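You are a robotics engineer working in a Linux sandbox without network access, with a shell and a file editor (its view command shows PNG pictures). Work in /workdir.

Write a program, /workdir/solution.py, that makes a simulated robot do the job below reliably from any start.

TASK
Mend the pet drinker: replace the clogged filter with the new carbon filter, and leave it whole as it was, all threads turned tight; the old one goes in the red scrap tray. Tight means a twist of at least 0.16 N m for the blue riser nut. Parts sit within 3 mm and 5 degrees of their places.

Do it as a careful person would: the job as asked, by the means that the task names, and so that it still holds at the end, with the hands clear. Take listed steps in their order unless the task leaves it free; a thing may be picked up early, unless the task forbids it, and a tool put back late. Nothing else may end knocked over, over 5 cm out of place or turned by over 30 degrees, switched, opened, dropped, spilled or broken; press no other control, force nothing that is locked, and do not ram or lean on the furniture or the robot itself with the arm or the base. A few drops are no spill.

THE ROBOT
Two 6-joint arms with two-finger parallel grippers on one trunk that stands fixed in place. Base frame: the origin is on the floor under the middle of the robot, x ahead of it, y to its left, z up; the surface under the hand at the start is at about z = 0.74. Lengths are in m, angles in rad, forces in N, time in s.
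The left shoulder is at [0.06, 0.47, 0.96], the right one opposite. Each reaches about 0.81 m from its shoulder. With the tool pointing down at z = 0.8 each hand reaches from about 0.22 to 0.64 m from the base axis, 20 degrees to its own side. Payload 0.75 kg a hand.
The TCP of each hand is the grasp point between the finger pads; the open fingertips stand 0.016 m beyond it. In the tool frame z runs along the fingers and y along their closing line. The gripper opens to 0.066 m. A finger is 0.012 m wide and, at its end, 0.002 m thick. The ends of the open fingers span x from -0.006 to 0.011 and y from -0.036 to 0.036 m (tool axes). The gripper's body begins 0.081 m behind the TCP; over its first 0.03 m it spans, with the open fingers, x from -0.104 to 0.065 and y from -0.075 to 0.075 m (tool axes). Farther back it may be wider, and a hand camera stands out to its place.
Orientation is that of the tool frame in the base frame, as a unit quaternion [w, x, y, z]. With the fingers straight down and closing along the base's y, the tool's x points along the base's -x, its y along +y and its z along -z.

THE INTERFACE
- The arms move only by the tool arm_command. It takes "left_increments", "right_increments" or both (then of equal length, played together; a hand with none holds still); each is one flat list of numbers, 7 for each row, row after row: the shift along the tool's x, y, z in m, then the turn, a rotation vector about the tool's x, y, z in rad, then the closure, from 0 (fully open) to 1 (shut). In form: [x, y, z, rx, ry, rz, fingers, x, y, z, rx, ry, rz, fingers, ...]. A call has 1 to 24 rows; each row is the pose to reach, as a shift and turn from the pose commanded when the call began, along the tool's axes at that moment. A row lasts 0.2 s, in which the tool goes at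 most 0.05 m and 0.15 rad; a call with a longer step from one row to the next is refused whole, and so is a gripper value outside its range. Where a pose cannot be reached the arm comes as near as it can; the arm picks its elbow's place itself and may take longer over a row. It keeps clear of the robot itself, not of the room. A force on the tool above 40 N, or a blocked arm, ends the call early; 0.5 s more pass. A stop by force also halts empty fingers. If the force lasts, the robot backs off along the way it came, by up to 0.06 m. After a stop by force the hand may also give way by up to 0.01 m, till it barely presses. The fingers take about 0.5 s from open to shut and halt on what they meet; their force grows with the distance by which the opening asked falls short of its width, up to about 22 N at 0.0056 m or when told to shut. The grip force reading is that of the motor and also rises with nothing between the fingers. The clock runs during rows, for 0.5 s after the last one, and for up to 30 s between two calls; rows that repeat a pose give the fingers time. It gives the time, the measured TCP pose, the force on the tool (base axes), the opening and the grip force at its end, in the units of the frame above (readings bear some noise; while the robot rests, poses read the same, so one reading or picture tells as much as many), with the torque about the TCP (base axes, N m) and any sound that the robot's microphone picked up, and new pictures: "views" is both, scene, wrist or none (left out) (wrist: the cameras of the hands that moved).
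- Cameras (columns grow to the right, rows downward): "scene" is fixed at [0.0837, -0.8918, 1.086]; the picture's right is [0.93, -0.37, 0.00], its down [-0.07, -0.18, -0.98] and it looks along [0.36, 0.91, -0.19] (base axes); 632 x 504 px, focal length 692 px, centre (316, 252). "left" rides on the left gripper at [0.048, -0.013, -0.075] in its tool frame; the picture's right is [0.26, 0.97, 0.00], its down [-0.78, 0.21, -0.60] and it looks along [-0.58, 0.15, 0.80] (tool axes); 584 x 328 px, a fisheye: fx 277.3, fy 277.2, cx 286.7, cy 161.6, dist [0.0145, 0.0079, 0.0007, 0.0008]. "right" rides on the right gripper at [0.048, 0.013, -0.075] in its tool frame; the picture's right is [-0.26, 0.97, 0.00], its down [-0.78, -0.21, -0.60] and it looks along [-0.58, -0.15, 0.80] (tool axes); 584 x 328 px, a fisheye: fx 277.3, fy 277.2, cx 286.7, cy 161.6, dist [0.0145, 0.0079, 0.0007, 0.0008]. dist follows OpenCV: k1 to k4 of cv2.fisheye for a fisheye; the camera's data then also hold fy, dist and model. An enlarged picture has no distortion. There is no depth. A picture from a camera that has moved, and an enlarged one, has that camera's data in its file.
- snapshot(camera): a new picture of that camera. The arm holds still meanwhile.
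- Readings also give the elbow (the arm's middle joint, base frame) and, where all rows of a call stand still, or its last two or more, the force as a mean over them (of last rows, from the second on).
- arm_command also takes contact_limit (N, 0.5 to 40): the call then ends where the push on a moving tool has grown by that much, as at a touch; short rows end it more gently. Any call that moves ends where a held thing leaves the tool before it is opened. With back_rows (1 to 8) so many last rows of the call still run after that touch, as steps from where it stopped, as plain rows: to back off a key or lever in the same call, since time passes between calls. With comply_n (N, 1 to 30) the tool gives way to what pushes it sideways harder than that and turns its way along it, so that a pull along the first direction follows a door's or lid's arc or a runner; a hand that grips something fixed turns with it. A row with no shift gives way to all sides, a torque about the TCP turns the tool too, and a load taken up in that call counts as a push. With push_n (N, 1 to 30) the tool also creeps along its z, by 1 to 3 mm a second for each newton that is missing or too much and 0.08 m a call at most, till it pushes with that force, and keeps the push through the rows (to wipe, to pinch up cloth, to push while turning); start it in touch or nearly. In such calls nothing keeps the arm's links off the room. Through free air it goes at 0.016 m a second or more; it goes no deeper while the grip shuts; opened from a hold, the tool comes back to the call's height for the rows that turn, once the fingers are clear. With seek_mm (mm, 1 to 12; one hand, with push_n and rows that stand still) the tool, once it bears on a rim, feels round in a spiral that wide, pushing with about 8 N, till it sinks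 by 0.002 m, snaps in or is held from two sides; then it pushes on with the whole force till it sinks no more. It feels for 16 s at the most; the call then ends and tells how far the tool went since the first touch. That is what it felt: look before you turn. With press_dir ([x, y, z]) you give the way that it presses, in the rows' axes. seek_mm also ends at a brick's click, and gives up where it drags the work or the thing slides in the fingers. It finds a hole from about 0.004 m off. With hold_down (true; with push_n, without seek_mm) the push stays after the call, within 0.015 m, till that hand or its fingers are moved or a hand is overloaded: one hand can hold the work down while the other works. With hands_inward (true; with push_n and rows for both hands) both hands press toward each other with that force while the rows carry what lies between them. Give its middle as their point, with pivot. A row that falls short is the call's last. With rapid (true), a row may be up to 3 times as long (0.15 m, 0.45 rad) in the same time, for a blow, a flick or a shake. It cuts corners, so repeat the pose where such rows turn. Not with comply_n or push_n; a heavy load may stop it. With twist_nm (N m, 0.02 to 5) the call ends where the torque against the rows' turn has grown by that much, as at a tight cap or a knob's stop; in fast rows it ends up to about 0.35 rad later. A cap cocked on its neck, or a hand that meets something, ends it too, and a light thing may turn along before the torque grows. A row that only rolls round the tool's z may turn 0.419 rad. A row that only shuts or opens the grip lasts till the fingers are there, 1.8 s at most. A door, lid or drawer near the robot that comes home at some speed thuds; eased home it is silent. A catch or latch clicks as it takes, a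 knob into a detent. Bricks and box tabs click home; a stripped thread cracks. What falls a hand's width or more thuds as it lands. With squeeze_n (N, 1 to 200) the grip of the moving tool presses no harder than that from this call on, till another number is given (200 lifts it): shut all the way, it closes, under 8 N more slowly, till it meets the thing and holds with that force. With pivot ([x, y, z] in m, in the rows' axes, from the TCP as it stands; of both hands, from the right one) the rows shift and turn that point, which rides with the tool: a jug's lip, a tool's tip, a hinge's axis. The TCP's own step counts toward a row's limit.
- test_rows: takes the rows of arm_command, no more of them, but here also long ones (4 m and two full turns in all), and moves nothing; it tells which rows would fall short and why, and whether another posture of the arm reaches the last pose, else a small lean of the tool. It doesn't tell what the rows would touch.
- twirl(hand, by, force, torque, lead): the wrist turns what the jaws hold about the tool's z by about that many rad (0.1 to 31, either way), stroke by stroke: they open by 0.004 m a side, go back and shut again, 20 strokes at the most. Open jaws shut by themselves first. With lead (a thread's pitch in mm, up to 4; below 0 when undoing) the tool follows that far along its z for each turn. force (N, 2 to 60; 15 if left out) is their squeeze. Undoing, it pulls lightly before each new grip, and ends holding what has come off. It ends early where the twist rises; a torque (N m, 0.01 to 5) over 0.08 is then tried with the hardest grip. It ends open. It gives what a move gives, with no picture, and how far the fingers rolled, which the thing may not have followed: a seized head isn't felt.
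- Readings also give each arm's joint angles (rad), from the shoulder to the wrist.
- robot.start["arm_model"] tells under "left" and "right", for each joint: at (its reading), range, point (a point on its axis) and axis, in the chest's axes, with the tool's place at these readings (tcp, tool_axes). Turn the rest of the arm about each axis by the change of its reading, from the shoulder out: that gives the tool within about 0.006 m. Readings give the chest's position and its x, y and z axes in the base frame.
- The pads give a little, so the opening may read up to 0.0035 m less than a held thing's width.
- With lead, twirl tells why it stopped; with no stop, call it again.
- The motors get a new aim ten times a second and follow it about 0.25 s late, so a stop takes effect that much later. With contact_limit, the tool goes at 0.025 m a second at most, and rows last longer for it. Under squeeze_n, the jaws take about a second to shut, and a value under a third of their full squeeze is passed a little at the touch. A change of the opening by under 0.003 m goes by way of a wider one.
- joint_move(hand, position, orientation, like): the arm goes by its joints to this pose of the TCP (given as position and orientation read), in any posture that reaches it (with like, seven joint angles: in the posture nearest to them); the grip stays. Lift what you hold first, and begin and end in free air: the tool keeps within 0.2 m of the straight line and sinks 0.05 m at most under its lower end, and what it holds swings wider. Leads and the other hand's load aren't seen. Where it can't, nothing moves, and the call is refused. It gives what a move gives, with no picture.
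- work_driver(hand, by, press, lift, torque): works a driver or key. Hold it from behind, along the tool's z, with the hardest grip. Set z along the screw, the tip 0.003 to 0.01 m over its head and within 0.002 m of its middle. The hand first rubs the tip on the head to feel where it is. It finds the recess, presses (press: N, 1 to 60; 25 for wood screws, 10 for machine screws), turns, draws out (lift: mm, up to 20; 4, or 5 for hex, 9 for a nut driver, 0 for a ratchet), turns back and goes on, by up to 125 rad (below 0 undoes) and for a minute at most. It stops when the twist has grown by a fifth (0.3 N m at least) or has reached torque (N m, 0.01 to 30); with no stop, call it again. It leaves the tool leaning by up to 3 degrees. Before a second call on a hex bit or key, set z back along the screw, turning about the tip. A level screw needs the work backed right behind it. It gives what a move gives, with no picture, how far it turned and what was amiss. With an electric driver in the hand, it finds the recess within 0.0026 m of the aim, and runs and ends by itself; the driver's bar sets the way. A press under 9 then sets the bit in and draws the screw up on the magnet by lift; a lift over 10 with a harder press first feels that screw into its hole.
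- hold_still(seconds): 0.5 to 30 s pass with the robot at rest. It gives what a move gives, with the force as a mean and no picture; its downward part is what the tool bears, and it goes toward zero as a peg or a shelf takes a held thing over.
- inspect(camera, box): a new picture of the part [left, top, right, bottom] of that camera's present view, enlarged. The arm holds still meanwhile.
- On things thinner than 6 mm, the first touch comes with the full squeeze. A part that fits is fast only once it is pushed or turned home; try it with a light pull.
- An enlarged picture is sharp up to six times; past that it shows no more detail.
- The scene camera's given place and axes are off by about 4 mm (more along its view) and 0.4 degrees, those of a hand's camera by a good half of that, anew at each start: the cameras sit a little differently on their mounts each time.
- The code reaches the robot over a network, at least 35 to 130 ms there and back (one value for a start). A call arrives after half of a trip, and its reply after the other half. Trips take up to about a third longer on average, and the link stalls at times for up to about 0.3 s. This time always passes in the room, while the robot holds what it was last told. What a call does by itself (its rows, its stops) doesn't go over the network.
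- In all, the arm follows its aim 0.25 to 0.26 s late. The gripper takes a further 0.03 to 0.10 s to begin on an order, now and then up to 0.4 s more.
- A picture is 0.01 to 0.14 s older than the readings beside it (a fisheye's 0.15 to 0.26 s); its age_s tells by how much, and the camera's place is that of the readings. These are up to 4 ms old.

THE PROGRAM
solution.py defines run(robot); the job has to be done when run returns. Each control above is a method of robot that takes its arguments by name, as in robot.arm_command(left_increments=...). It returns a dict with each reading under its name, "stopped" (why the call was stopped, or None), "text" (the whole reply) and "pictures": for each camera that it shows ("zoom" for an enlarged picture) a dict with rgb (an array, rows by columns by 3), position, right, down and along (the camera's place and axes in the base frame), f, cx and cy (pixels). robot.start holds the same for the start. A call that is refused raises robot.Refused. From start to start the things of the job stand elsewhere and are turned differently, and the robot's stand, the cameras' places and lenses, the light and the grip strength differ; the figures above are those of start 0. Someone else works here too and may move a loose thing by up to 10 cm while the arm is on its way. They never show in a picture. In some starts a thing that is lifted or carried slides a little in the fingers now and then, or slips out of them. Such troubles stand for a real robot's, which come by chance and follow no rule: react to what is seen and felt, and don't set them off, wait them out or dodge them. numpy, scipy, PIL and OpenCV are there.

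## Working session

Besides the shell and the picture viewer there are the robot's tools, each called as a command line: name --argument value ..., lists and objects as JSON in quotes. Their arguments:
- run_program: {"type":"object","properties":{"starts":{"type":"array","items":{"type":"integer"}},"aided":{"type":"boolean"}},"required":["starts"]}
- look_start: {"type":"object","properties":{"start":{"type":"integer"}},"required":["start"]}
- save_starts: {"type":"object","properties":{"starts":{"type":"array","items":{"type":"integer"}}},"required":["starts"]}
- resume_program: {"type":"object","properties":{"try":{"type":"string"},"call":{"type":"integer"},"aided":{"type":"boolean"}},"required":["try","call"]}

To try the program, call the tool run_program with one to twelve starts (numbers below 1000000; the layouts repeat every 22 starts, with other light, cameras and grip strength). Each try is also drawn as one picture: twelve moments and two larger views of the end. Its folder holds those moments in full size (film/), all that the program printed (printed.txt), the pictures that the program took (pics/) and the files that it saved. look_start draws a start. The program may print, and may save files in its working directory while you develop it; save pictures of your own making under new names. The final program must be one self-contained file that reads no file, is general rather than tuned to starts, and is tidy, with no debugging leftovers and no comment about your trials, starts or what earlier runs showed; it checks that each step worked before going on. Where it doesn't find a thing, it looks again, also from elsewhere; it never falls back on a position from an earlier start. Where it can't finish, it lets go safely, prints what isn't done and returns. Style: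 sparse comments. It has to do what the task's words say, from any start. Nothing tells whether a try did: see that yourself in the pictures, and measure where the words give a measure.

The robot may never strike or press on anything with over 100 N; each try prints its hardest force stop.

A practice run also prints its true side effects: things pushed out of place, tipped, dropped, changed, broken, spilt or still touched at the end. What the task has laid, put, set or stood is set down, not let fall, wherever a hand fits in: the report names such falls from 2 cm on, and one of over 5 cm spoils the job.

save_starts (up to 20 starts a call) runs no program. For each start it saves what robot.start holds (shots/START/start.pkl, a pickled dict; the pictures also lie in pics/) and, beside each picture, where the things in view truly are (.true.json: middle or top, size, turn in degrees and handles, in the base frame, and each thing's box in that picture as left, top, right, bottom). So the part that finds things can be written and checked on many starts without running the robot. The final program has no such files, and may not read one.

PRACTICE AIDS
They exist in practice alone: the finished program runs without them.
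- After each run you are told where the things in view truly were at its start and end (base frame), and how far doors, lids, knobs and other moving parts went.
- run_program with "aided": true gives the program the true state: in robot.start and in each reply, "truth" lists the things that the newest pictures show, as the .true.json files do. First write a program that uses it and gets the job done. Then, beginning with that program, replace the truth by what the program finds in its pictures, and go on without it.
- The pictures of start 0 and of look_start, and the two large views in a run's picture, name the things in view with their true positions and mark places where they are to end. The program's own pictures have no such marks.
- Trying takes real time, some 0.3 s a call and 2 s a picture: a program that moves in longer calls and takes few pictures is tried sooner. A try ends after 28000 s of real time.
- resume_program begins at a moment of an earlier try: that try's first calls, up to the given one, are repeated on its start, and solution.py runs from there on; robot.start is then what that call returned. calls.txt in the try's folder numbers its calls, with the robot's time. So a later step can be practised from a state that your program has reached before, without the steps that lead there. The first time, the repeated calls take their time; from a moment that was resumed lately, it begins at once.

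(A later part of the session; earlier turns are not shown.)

```bash
cd /workdir; cat src/a_geom.py src/b_arm.py
```

```text
"""Mends the pet drinker: takes it apart, swaps the filter and puts it together again."""
from contextlib import suppress
from itertools import chain, islice

import cv2
import numpy as np
from scipy.ndimage import map_coordinates, maximum_filter1d
from scipy.optimize import least_squares
from scipy.spatial.transform import Rotation

MM = 1e-3
UP = np.array([0.0, 0.0, 1.0])
DOWN = np.diag([-1.0, 1.0, -1.0])
TIP = 16 * MM
FULL_OPENING = 66 * MM
CLOSE_UP, WIDE = [150, 0, 430, 240], [110, 0, 470, 230]


class Trouble(Exception):
    """The job cannot go on."""


class Setback(Trouble):
    """A step went wrong and may be tried again."""


class Slip(Setback):
    """The held part has left the fingers."""


def rot(vector):
    return Rotation.from_rotvec(vector).as_matrix()


def rotvec(matrix):
    return Rotation.from_matrix(matrix).as_rotvec()


def orthonormal(matrix):
    u, _, v = np.linalg.svd(matrix)
    return u @ v


def wrap(angle, period=2 * np.pi):
    return (angle + period / 2) % period - period / 2


def flat(a, b):
    return float(np.hypot(a[0] - b[0], a[1] - b[1]))


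def at(place, z):
    return np.array([place[0], place[1], z])


def circle(radius, z, count=48, phase=0.0):
    a = phase + np.arange(count) * 2 * np.pi / count
    return np.c_[radius * np.cos(a), radius * np.sin(a), np.full(count, z)]


def camera_axes(picture):
    return orthonormal(np.array([picture['right'], picture['down'], picture['along']]).T)


class View:
    """A picture together with the pose of its camera."""

    def __init__(self, picture, R=None, t=None):
        self.rgb = np.asarray(picture['rgb'])
        self.R = camera_axes(picture) if R is None else R
        self.t = np.array(picture['position']) if t is None else t
        self.f = np.array([picture['f'], picture.get('fy', picture['f'])])
        self.c = np.array([picture['cx'], picture['cy']])
        self.dist = picture.get('dist')
        self.smooth = cv2.GaussianBlur(self.rgb.astype(np.float32), (0, 0), 0.7)
        self.grey = cv2.cvtColor(self.rgb, cv2.COLOR_RGB2GRAY).astype(np.float32)
        self.clear = np.pad(np.ones(np.array(self.grey.shape) - 8, np.uint8), 4)

    def _stretch(self, theta):
        return 1 + sum(k * theta ** (2 * i + 2) for i, k in enumerate(self.dist))

    def project(self, points):
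        X = (np.asarray(points) - self.t) @ self.R
        if self.dist is None:
            return X[..., :2] / np.maximum(X[..., 2:], 1e-4) * self.f + self.c
        r = np.linalg.norm(X[..., :2], axis=-1, keepdims=True) + 1e-12
        theta = np.arctan2(r, X[..., 2:])
        return X[..., :2] / r * theta * self._stretch(theta) * self.f + self.c

    def on_level(self, uv, z):
        xy = (np.asarray(uv, float) - self.c) / self.f
        if self.dist is not None:
            d = theta = np.linalg.norm(xy, axis=-1, keepdims=True) + 1e-12
            for _ in range(8):
                theta = d / self._stretch(theta)
            xy = xy / d * np.tan(np.minimum(theta, 1.5))
        ray = np.concatenate([xy, np.ones_like(xy[..., :1])], -1) @ self.R.T
        return self.t + ray * (z - self.t[2]) / np.minimum(ray[..., 2:], -1e-3)

    def hide(self, corners):
        hull = cv2.convexHull(np.clip(self.project(corners), -9000, 9000).astype(np.int32))
        cv2.fillConvexPoly(self.clear, hull, 0)
        cv2.polylines(self.clear, [hull], True, 0, 13)

    def shows(self, uv):
        return sample(self.clear, uv) > 0

    def scale(self, point):
        """Pixels to the metre at that point."""
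        return self.f[0] / np.linalg.norm(point - self.t)


def sample(image, uv):
    return map_coordinates(image, [uv[..., 1], uv[..., 0]], order=1, mode='nearest')


def find_edges(image, uv, normals, reach):
    """The offset and the strength of the steepest fall (in colour: change) of the image along each normal."""
    steps = np.arange(-reach - 1.5, reach + 1.51, 0.5)
    lines = uv[:, None] + steps[None, :, None] * normals[:, None]
    profile = np.array([sample(channel, lines) for channel in cv2.split(image)])
    fall = profile[..., :-4] - profile[..., 4:]
    fall = fall[0] if len(fall) == 1 else np.linalg.norm(fall, axis=0)
    steps = steps[2:-2]
    k = np.argmax((fall * (1 - 0.4 * (steps / reach) ** 2))[:, 1:-1], axis=1) + 1
    a, b, c = (fall[np.arange(len(k)), k + i] for i in (-1, 0, 1))
    return steps[k] + 0.5 * np.clip(0.5 * (c - a) / np.maximum(2 * b - a - c, 1e-6), -1, 1), b


def unit_normals(tangents):
    n = np.c_[tangents[:, 1], -tangents[:, 0]]
    return n / (np.linalg.norm(n, axis=1, keepdims=True) + 1e-9)


JOINTS = [0, 1, 3, 4, 5, 6]
PLAY = np.array([4, 10.5, 7, 1.2, 2.3, 4.5]) * 1e-3
# Outline of the fingertips in the left hand's camera, from each finger's inner face, in mm.
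FINGER_EDGES = {
    -1: [((10.25, -7.3, 3.6), (10.25, -3.3, 7.3)), ((7.0, 0, 16), (-0.2, 0, 16)), ((-1.9, 0, 14), (-3.45, 0, -3))],
    1: [((10.25, 2.6, 7.6), (10.25, 7.3, 4.15)), ((-0.2, 0, 16), (7.0, 0, 16)), ((-5.15, 0, -1.5), (-2.05, 0, 14))],
}
FINGER_HULL = np.array([(9, 0, 16), (-2, 0, 16), (10.5, 0, 10), (10.5, 36, -23), (-7, 0, -40), (-7, 30, -50)]) * MM


def hand_points(opening):
    """Points on the underside of the hand, in the tool frame."""
    body = [(x, y, -81) for x in np.linspace(-104, 65, 9) for y in np.linspace(-75, 75, 8)]
    camera = [(x, y, -68) for x in (40, 65) for y in (-25, 0, 25)]
    fingers = [(x, side * (opening / MM / 2 + 3 + min(42, 0.68 * up)), 16 - up)
               for x in (-6, 11) for side in (-1, 1) for up in range(0, 90, 10)]
    return np.array(body + camera + fingers + [(0, 0, 16)]) * MM


def yaw_of(R):
    return float(np.arctan2(-R[0, 1], R[1, 1]))


def posture(yaw=0.0, lean=0.0):
    """The tool pointing down, turned by yaw, with its fingers leaning forward."""
    return rot([0, 0, yaw]) @ rot([0, -lean, 0]) @ DOWN


class Arm:
    """One arm, moved in corrected coordinates and with the joints' friction allowed for."""

    def __init__(self, robot, side):
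        self.robot, self.side = robot, side
        start = robot.start
        model = start['arm_model'][side]
        chest = np.array(start['chest position'])
        self.zero = np.array(model['at'])[JOINTS]
        self.limits = np.array(model['range'])[JOINTS]
        self.points = np.array(model['point'])[JOINTS] + chest
        self.axes = np.array(model['axis'])[JOINTS]
        self.axes /= np.linalg.norm(self.axes, axis=1, keepdims=True)
        self.home = np.array(model['tcp']) + chest, orthonormal(np.array(model['tool_axes']).T)
        self.shoulder = self.points[1]
        self.turn_error, self.shift_error = np.eye(3), np.zeros(3)
        self.closure, self.held, self.foot, self.mounted, self.told = 0.0, None, None, False, ''
        self.read(start)
        self.aim = self.q.copy()
        picture = start['pictures'][side]
        self.camera_R = self.read_R.T @ camera_axes(picture)
        self.camera_t = self.read_R.T @ (picture['position'] - self.read_p)
        self.lens = View(picture, self.camera_R, self.camera_t)

    def read(self, reply):
        self.stopped = reply['stopped']
        self.told += reply['text']
        self.q = np.array(reply[self.side + '_joint angles'])[JOINTS]
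        self.read_p = np.array(reply[self.side + '_position'])
        self.read_R = Rotation.from_quat(np.roll(reply[self.side + '_orientation'], -1)).as_matrix()
        self.opening = reply[self.side + '_opening']
        self.push, self.twist = reply[self.side + '_ft_force'][2], reply[self.side + '_ft_torque'][2]

    @property
    def p(self):
        return self.read_p + self.shift_error

    @property
    def R(self):
        return self.turn_error @ self.read_R

    @property
    def yaw(self):
        return yaw_of(self.R)

    @property
    def load(self):
        """Where the foot of the held part is."""
        return self.p + self.R @ self.foot

    def forward(self, q):
        R, t, axes, points = np.eye(3), np.zeros(3), [], []
        for axis, point, turn in zip(self.axes, self.points, rot(self.axes * (q - self.zero)[:, None])):
            axes.append(R @ axis)
            points.append(R @ point + t)
            t, R = t + R @ (point - turn @ point), R @ turn
        p = R @ self.home[0] + t
        return p, R @ self.home[1], np.r_[np.cross(axes, p - np.array(points)).T, np.array(axes).T]

    def joints_for(self, p, R, q):
        p, R = p - self.shift_error, self.turn_error.T @ R
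        low, high = self.limits[:, 0] + 0.03, self.limits[:, 1] - 0.03
        low[2] = 0.25
        weight = np.array([1, 1, 1, 0.1, 0.1, 0.1])
        for _ in range(25):
            p1, R1, J = self.forward(q)
            error, J = np.r_[p - p1, rotvec(R @ R1.T)] * weight, J * weight[:, None]
            if np.abs(error).max() < 2e-5:
                break
            damped = J.T @ J + 2e-5 * np.eye(6)
            step = np.linalg.solve(damped, J.T @ error)
            stuck = ((q <= low) & (step < 0)) | ((q >= high) & (step > 0))
            step = np.linalg.solve(damped + np.diag(1e3 * stuck), J.T @ error)
            q = np.clip(q + step * min(1, 0.3 / np.abs(step).max()), low, high)
        return q

    def reaches(self, p, R):
        q = self.joints_for(p, R, self.zero)
        p1, R1, _ = self.forward(q)
        return q[2] > 0.5 and np.linalg.norm(p1 + self.shift_error - p) < MM and np.linalg.norm(rotvec(self.turn_error @ R1 @ R.T)) < 0.01

    def command(self, rows, **options):
        self.read(self.robot.arm_command(**{self.side + '_increments': [float(x) for x in np.ravel(rows)]}, **options))
        if self.stopped:
            self.aim = self.q.copy()
        if self.held and (self.opening < self.held.hub - 6 * MM or 'left the tool' in (self.stopped or '')):
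            part, self.held = self.held, None
            raise Slip(f'the {part.name} slipped out of the fingers')

    def send(self, aims, closure=None, **options):
        """Plays joint aims as rows of arm_command."""
        self.closure = self.closure if closure is None else closure
        for first in range(0, len(aims), 24):
            p0, R0, _ = self.forward(self.aim)
            poses = [self.forward(q) for q in aims[first:first + 24]]
            self.aim = aims[first:first + 24][-1].copy()
            self.command([[*(R0.T @ (p - p0)), *rotvec(R0.T @ R), self.closure] for p, R, _ in poses], **options)
            if self.stopped:
                return

    def follow(self, path, closure=None, touching=False, **options):
        """Runs along joint positions; each joint's aim leads it by its friction."""
        before, last, aim = self.q.copy(), self.q, self.aim.copy()
        way, aims = np.zeros(6), []
        for q in path:
            going = np.abs(q - last) > 7e-4
            way = np.where(going, np.sign(q - last), way)
            last = np.where(going, q, last)
            goal = np.where(way == 0, aim, last + way * PLAY)
            (p0, R0, _), (p1, R1, _) = self.forward(aim), self.forward(goal)
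            count = int(max(np.linalg.norm(p1 - p0) / 0.045, np.linalg.norm(rotvec(R1 @ R0.T)) / 0.14)) + 1
            aims += [aim + (goal - aim) * (k + 1) / count for k in range(count)]
            aim = goal
        self.send(aims + [aim], closure, **options)
        if touching:
            return
        if self.stopped:
            raise Setback(f'the {self.side} hand met something')
        moved = (self.q - before) * way > 2.5e-3
        likely = np.where(moved, self.q + way * PLAY, np.clip(self.aim, self.q - PLAY, self.q + PLAY))
        self.aim += (likely - self.aim) * (0.9 if np.abs(last - before).max() > 0.1 else 0.6)

    def move(self, *poses, step=0.03, **options):
        """Goes along straight lines through the poses."""
        q, path = self.q, []
        p0, R0, _ = self.forward(q)
        offset = p0 - self.read_p
        p0, R0 = self.p, self.turn_error @ R0
        for p1, R1 in poses:
            turn = rotvec(R1 @ R0.T)
            count = int(max(np.linalg.norm(p1 - p0) / step, np.linalg.norm(turn) / 0.12)) + 1
            for k in np.arange(1, count + 1) / count:
                q = self.joints_for(p0 + (p1 - p0) * k + offset, rot(turn * k) @ R0, q)
                path.append(q)
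            p0, R0 = p1, R1
        self.follow(path, **options)

    def settle(self, p, R, across=MM, height=1.5 * MM):
        """Small corrections, for which the hand may lean a little."""
        weight = 1 / np.array([0.3 * MM, 0.3 * MM, 0.5 * height, 0.015, 0.015, 0.01])
        firmness = np.diag(1 / np.array([3e-3, 3e-3, 3e-3, 0.01, 0.015, 0.05]) ** 2)
        for _ in range(4):
            error = np.r_[p - self.p, rotvec(R @ self.R.T)]
            if np.hypot(*error[:2]) < across and abs(error[2]) < height and np.abs(error[3:]).max() < 0.025:
                return
            error[2] *= abs(error[2]) > height
            if np.linalg.norm(error[:3]) > 4 * MM or np.abs(error[3:]).max() > 0.04:
                self.move((self.p + error[:3], R))
                continue
            J = self.forward(self.q)[2] * weight[:, None]
            self.follow([self.q + 0.8 * np.linalg.solve(J.T @ J + firmness, J.T @ (error * weight))])

    def lower(self, place, firm=4.0, beyond=2 * MM, **options):
        """Lowers the held part's foot to the place, or until it bears on something. Tells whether it bears."""
        R, z = self.R, place[2]
        for _ in range(4):
            self.move((at(place, z - beyond) - R @ self.foot, R), step=0.003 + (self.load[2] - z) / 12, touching=True, **options)
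            if self.push > firm or self.stopped:
                return True
            if self.load[2] < place[2]:
                break
            z -= max(self.load[2] - place[2], 1.5 * MM)
        return False

    def circle_down(self, place, radius):
        """Lowers the held part's foot to the place while the wrist moves it round in small circles."""
        q, foot = self.q, self.R @ self.foot
        p, R, J = self.forward(q)
        wrist = (J[:3] + np.cross(J[3:].T, foot).T)[:2, 3:5]
        path = []
        for k, z in enumerate(np.linspace(self.load[2], place[2], 24)[1:], 1):
            q = self.joints_for(at(place, z) - foot + p - self.read_p, self.turn_error @ R, q)
            sway = np.linalg.solve(wrist, radius * np.array([np.cos(0.9 * k), np.sin(0.9 * k)]))
            path.append(q + np.r_[0, 0, 0, sway, 0] * (k < 23))
        self.follow(path, touching=True)

    def roll(self, angle, rise=0.0, step=0.3, **options):
        """Turns the wrist alone, anticlockwise as seen from above."""
        count = int(abs(angle) / step) + 1
        p, R, _ = self.forward(self.aim)
        self.aim = self.joints_for(p + self.shift_error - R[:, 2] * rise, self.turn_error @ R, self.aim)
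        self.aim[5] += angle
        self.command([[0, 0, -rise * k, 0, 0, -angle * k, self.closure] for k in np.r_[np.arange(1, count + 1) / count, 1]], **options)

    def open(self, opening):
        self.held = None
        self.send([self.aim], float(np.clip(1 - opening / FULL_OPENING, 0, 1)))

    def grasp(self, part):
        self.open(0)
        if abs(self.opening - part.hub) > 3 * MM:
            raise Setback(f'the fingers did not close on the {part.name}')
        self.held = part

    def view_of(self, picture):
        view = View(picture, self.R @ self.camera_R, self.p + self.R @ self.camera_t)
        for sign in (-1, 1):
            view.hide(self.p + (FINGER_HULL + [0, self.opening / 2, 0]) * [1, sign, 1] @ self.R.T)
        return view

    def picture(self, box):
        if self.q[2] < 0.55:  # A nearly straight arm takes a moment to come to rest.
            self.read(self.robot.hold_still(seconds=1.2))
        reply = self.robot.inspect(camera=self.side, box=[int(x) for x in box])
        self.told += reply['text']
        return reply['pictures']['zoom']

    def look(self, toward=None):
        box = np.array(WIDE)
        if toward is not None:
            column = self.lens.project(self.R.T @ (toward - self.p))[0]
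            box[[0, 2]] += int(np.clip(column - box[[0, 2]].mean(), -box[0], self.lens.grey.shape[1] - box[2]))
        return self.view_of(self.picture(box))

    def hide_load(self, view):
        view.hide(self.load + np.r_[circle(self.held.radius, 0), circle(self.held.radius, 0.7 * self.held.height)])
        return view

    def level(self, found, z):
        """Corrects the readings by a part that is known to lie level at the height z."""
        fix = rot(np.cross(found.axis, UP))
        p = self.p + fix @ (found.p - self.p)
        self.turn_error = fix @ self.turn_error
        self.shift_error[2] += z - p[2]
        return at(p, z)

    def find_mount(self):
        """Finds the camera's place on the hand from the open fingertips in its picture."""
        if self.mounted:
            return
        mirror = np.array([1, 1 if self.side == 'left' else -1, 1])
        view = View(self.picture(CLOSE_UP), self.camera_R, self.camera_t)
        points, ahead = [], []
        for sign, edges in FINGER_EDGES.items():
            for a, b in np.array(edges) * MM + [0, sign * self.opening / 2, 0]:
                points += [(a + (b - a) * k) * mirror for k in np.linspace(0, 1, 10)]
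                ahead += [(b - a) * mirror * 0.01] * 10
        points = np.array(points)
        normals = unit_normals(view.project(points + ahead) - view.project(points)) * mirror[1]
        dark = -np.log(cv2.GaussianBlur(view.grey, (0, 0), 0.8) + 60)
        shifts = np.mgrid[-11:11.1:0.7, -9:9.1:0.7, -14:14.1:1.4].reshape(3, -1).T * MM
        uv = view.project(points - shifts[:, None])
        shift = shifts[np.argmax((sample(dark, uv - 3 * normals) - sample(dark, uv + 3 * normals)).sum(1))]
        for reach in (5, 3):
            uv = view.project(points - shift)
            offsets, strength = find_edges(-view.grey, uv, normals, reach)
            good = strength > 12
            if good.mean() < 0.7:
                return
            found = uv + offsets[:, None] * normals
            fit = least_squares(lambda s: ((view.project(points - s * MM) - found) * normals).sum(1)[good],
                                shift / MM, loss='soft_l1', f_scale=0.5)
            shift = fit.x * MM
        if np.median(np.abs(fit.fun)) < 1.2:
            self.camera_t, self.mounted = self.camera_t + shift, True
```

```bash
cd /workdir; cat src/c_see.py
```

```text
BOARD, RISER_TOP = 0.749, 0.895
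ROUND = np.arange(96) * np.pi / 48
LOBED = 1 + 0.074 * np.cos(8 * ROUND)
SQUARE = (np.cos(ROUND + np.pi / 4) ** 12 + np.sin(ROUND + np.pi / 4) ** 12) ** (-1 / 12)


def tint(*weights):
    return lambda rgb: rgb @ np.array(weights, np.float32) / (rgb.sum(-1) + 40)


ORANGE, GREEN, BLUE, RED = tint(1, 0, -1), tint(-0.5, 1, -0.5), tint(-1, 0, 1), tint(1, -1, 0)


def whiteness(rgb):
    return 0.5 * np.log(cv2.morphologyEx(rgb.min(-1), cv2.MORPH_CLOSE, np.ones((5, 5), np.uint8)) + 60)


class Part:
    """A thing's shape. Lengths are given in mm and heights count from its foot.

    profile: radius and height of the rings that make its outline; swell: their shape, if not round
    marks: radius, height and number of each ring of dark marks; fold: how often its look repeats in a turn
    hollow: radius within its rim; hub: width where it is gripped; tips: height of the fingertips then; mouth: height of its bore's lower end
    """

    def __init__(self, name, radius, height, seat=BOARD, hollow=0, hub=0, tips=0, mouth=0, fold=0,
                 colour=None, edge=None, profile=(), swell=1, pattern=0, upright=5, marks=(), mark_size=0):
        self.name, self.seat, self.fold, self.upright = name, seat, fold, upright
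        self.colour, self.edge = colour, edge or colour
        self.radius, self.height, self.hollow, self.hub, self.tips, self.mouth, self.pattern, self.mark_size = (
            np.array([radius, height, hollow, hub, tips, mouth, pattern, mark_size]) * MM)
        self.marks = [(r * MM, z * MM, count) for r, z, count in marks]
        self.rings = np.array([circle(r * MM * swell, z * MM, 96) for r, z in profile])


CAP = Part('cap', 11, 17, 0.888, hub=21, tips=3, upright=200, colour=ORANGE, profile=[(11, 0), (11, 12.5), (9.8, 14.3), (5, 16.3)])
LEAF = Part('leaf', 31, 14, 0.873, hub=23, tips=9.5, fold=8, colour=GREEN, profile=[(29, 0), (29, 3)], swell=LOBED, pattern=29)
NUT = Part('nut', 17, 13, 0.860, hub=32, tips=3, upright=200, colour=BLUE, profile=[(16.6, 0), (16.6, 12.5)])
DISH = Part('dish', 87, 17, 0.843, hollow=76, hub=27, tips=8, fold=24, marks=[(66.6, 3, 24)], mark_size=8)
SIEVE = Part('sieve', 62, 22, 0.821, hub=25, tips=14, mouth=8, fold=6, mark_size=5,
             marks=[(22, 9, 12), (30, 8.3, 18), (38, 7.5, 24), (46, 6.5, 30)])
OLD = Part('clogged filter', 55, 22, 0.807, hub=25, tips=13.5, fold=6, colour=ORANGE, edge=whiteness,
           profile=[(55, 0), (55, 10)], pattern=49)
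NEW = Part('new filter', 55, 22, 0.807, hub=25, tips=13.5, fold=6, colour=whiteness, profile=[(55, 0), (55, 10)], pattern=35)
TANK = Part('tank', 85, 85, upright=500, colour=BLUE, profile=[(83, 3), (85, 85)])
TRAY = Part('tray', 90, 30, fold=4, upright=300, colour=RED, profile=[(70, 0), (71, 30)], swell=SQUARE, pattern=84)


class Sighting:
    """Where a part's foot is, and how the part is turned."""

    def __init__(self, x, support):
        self.p, self.yaw, self.support = np.array(x[:3]), x[5], support
        self.axis = rot([x[3], x[4], 0])[:, 2]
        self.tilt = float(np.degrees(np.arccos(min(1.0, self.axis[2]))))


def placed(points, x):
    return points @ (rot([x[3], x[4], 0]) @ rot([0, 0, x[5]])).T + x[:3]


def refine(misses, x, pull):
    """Least squares in which large misses count for little."""
    for _ in range(3):
        weight = 1 / np.hypot(1, misses(x) / max(0.7, 1.5 * np.median(np.abs(misses(x)))))
        x = least_squares(lambda y: np.r_[misses(y) * weight, pull(y)], x, x_scale=[1, 1, 1, 20, 20, 20], max_nfev=3).x
    return x


def dark_spots(view, size):
    """Middles of the dark marks narrower than size pixels on a lighter ground."""
    k = int(size) // 2 * 2 + 3
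    grey = cv2.GaussianBlur(view.grey, (0, 0), 0.6)
    ground = cv2.morphologyEx(grey, cv2.MORPH_CLOSE, np.ones((k, k), np.uint8))
    depth = 1 - grey / (ground + 1)
    deepest = cv2.dilate(depth, np.ones((5, 5), np.uint8))
    count, labels, stats, _ = cv2.connectedComponentsWithStats(((depth > np.maximum(0.2, deepest / 2)) & (ground > 45)).astype(np.uint8))
    spots = []
    for i in range(1, count):
        x, y, w, h, area = stats[i]
        box = np.s_[max(y - 1, 0):y + h + 1, max(x - 1, 0):x + w + 1]
        if area < 3 + (size / 9) ** 2 or max(w, h) > 2 * k or not view.clear[box].all():
            continue
        weight = cv2.dilate((labels[box] == i).astype(np.uint8), np.ones((3, 3))) * np.clip(depth[box] - 0.1, 0, 1)
        rows, columns = np.indices(weight.shape)
        spots.append(np.array([(columns * weight).sum(), (rows * weight).sum()]) / weight.sum() + [x - 1, y - 1])
    return np.array(spots).reshape(-1, 2)


def fit_marks(view, part, spots, x):
    model = np.concatenate([circle(*ring) for ring in part.marks])
    for tolerance in np.array([0.75, 0.5, 0.25, 0.12, 0.09]) * part.mark_size:
        uv = view.project(placed(model, x))
        gaps = np.linalg.norm(uv[:, None] - spots[None], axis=2)
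        good = gaps.min(1) < tolerance * view.scale(x[:3]) + 0.3
        if good.sum() < 7 * len(part.marks):
            return None
        seen = spots[gaps.argmin(1)[good]]
        x = refine(lambda y: (view.project(placed(model[good], y)) - seen).ravel(), x, lambda y: y[3:5] * 2)
    around = placed(model[:, None] + circle(0.8 * part.mark_size, 0, 8), x)
    return Sighting(x, good.sum() / (view.shows(view.project(around)).all(1) | good).sum())


def see_marks(view, part, near, spread):
    """Sightings of a part by its rings of marks."""
    radius, height, _ = part.marks[-1]
    spots = dark_spots(view, part.mark_size * view.f[0] / max(view.t[2] - near[2], 0.07))
    spots = spots[np.linalg.norm(view.on_level(spots, near[2] + height)[:, :2] - near[:2], axis=1) < spread + part.radius]
    P = view.on_level(spots, near[2] + height)[:, :2]
    i, j = np.triu_indices(len(P), 1)
    length = np.linalg.norm(P[j] - P[i], axis=1)
    i, j, length = (a[(length > 0.6 * radius) & (length < 1.7 * radius)] for a in (i, j, length))
    middle, across = (P[i] + P[j]) / 2, unit_normals(P[j] - P[i]) * np.sqrt(radius ** 2 - length ** 2 / 4)[:, None]
    centres = np.r_[middle + across, middle - across]
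    centres = centres[np.linalg.norm(centres - near[:2], axis=1) < spread]
    centres = centres[::len(centres) // 3000 + 1]
    yaws = np.arange(24) * 2 * np.pi / part.fold / 24
    score = np.zeros((len(centres), len(yaws)))
    for radius, height, count in part.marks:
        d = view.on_level(spots, near[2] + height)[None, :, :2] - centres[:, None]
        off = (np.linalg.norm(d, axis=2) - radius) / (0.6 * part.mark_size)
        beat = np.exp(1j * count * np.arctan2(d[..., 1], d[..., 0]) - off ** 2).sum(1)
        score += (beat[:, None] * np.exp(-1j * count * yaws)).real
    for _ in range(6 if len(centres) else 0):
        k, turn = np.unravel_index(np.argmax(score), score.shape)
        yield fit_marks(view, part, spots, np.r_[centres[k], near[2], 0, 0, yaws[turn]])
        score[np.linalg.norm(centres - centres[k], axis=1) < 0.5 * part.mark_size] = -1


def likely_places(view, part, shade, near, spread):
    """Places where a round patch of the part's size and colour stands out, best first."""
    cell = part.radius / 8
    steps = np.arange(-int(spread / cell) - 12, int(spread / cell) + 13) * cell
    grid = np.dstack([*np.meshgrid(steps, steps), np.full((len(steps),) * 2, part.rings[:2, 0, 2].max())]) + near
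    uv = view.project(grid)
    seen = view.shows(uv).astype(np.float32)
    values = sample(shade, uv)
    plan = np.maximum(values - np.median(values[seen > 0] if seen.any() else 0), 0) * seen
    r = np.hypot(*np.mgrid[-12:13, -12:13])
    inner, outer = (cv2.filter2D(plan, -1, ring / ring.sum()) / (cv2.filter2D(seen, -1, ring / ring.sum()) + 0.2)
                    for ring in ((r > 4) & (r < 7.9), (r > 8.5) & (r < 11)))
    score = np.where(np.linalg.norm(grid[..., :2] - near[:2], axis=2) < spread, inner - outer, -1)
    peaks = (score == cv2.dilate(score, np.ones((5, 5)))) & (score > 0.03)
    return [at(p, near[2]) for p in grid[peaks][np.argsort(-score[peaks])[:5]]]


def pattern_yaw(view, part, shade, x):
    uv = view.project(placed(circle(part.pattern, part.rings[-1, 0, 2], 240), np.r_[x[:5], 0]))
    seen = view.shows(uv)
    values = sample(shade, uv) * seen
    beat = (values - values.sum() / max(seen.sum(), 1)) * seen * np.exp(1j * part.fold * np.arange(240) * np.pi / 120)
    return np.angle(beat.sum()) / part.fold


def outline(view, part, x):
    """The part's points that make its outline in the picture, and the outline's normals."""
    rings = view.project(placed(part.rings, x))
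    normals = unit_normals(np.roll(rings[0], 1, 0) - np.roll(rings[0], -1, 0))
    return part.rings[np.argmax((rings * normals).sum(-1), 0), np.arange(96)], normals


def best_match(view, part, shade, place):
    """The place nearby at which most of the outline falls on edges."""
    points, normals = outline(view, part, np.r_[place, 0, 0, 0])
    cell = part.radius / 24
    places = place + np.mgrid[-10:11, -10:11, 0:1].reshape(3, -1).T * cell
    uv, across = view.project(points + places[:, None]), normals * max(cell * view.scale(place), 1.5)
    fall = np.clip(sample(shade, uv - across) - sample(shade, uv + across), -0.06, 0.06)
    return places[np.argmax((fall * view.shows(uv)).sum(1))]


def fit_outline(view, part, shade, place):
    x = np.r_[place, 0, 0, 0]
    for step, reach in enumerate(np.array([3, 2, 1, 0.5, 0.4]) * (1.1 * MM + part.radius / 22)):
        if part.fold and step < 4:
            x[5] = pattern_yaw(view, part, shade, x)
        points, normals = outline(view, part, x)
        uv = view.project(placed(points, x))
        offsets, strength = find_edges(shade, uv, normals, max(reach * view.scale(x[:3]), 2.5))
        found = uv + offsets[:, None] * normals
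        found += find_edges(view.smooth, found, normals, 2)[0][:, None] * normals
        seen = view.shows(uv)
        good = seen & view.shows(found) & (strength > max(0.025, 0.3 * np.percentile(strength * seen, 80)))
        if good.sum() < 20:
            return None

        def misses(y):
            return ((view.project(placed(points, y)) - found) * normals).sum(1)[good]

        firm = np.array([150, *part.upright * np.ones(2)]) * (8 if step < 2 else 1)
        x = refine(misses, x, lambda y, yaw=x[5]: np.r_[(y[2:5] - [place[2], 0, 0]) * firm, y[5] - yaw])
    close = np.abs(misses(x)) < 0.7 + (0.7 * MM + part.radius / 200) * view.scale(x[:3])
    return Sighting(x, close.sum() / max(seen.sum(), 36))


def soiled(view, filter_seen):
    """Tells whether a filter's pad is browner than its white rim."""
    tints = []
    for ring in circle(48 * MM, 9 * MM), circle(53 * MM, 10 * MM):
        uv = view.project(filter_seen.p + ring @ rot(np.cross(UP, filter_seen.axis)).T)
        tints.append(np.median(sample(ORANGE(view.smooth), uv)[view.shows(uv)]))
    return tints[0] - tints[1] > 0.06


def see_outline(view, part, near, spread):
    """Sightings of a part by its outline."""
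    rgb = view.smooth
    edge = part.edge(rgb)
    places = [near] + likely_places(view, part, part.colour(rgb), near, spread)
    for place in chain(places, (best_match(view, part, edge, place) for place in places[:4])):
        found = fit_outline(view, part, edge, place)
        if found and 0.3 < found.support < 0.9:
            found = max(found, fit_outline(view, part, edge, at(found.p, near[2])) or found, key=lambda s: s.support)
        if found and part.edge is whiteness and soiled(view, found) != (part is OLD):
            continue
        yield found


def see(view, part, near, spread=0.015, rise=0.012):
    """The part within spread of near and within rise of that height, or None."""
    near, enough, best = np.array(near, float), 0.62 if spread < 0.05 or part.marks else 0.75, None
    for found in (see_marks if part.marks else see_outline)(view, part, near, spread):
        if found and found.support > enough and flat(found.p, near) < spread + 0.005 and abs(found.p[2] - near[2]) < rise:
            best, enough = found, found.support + 0.05
            if enough > 0.9:
                break
    return best
```

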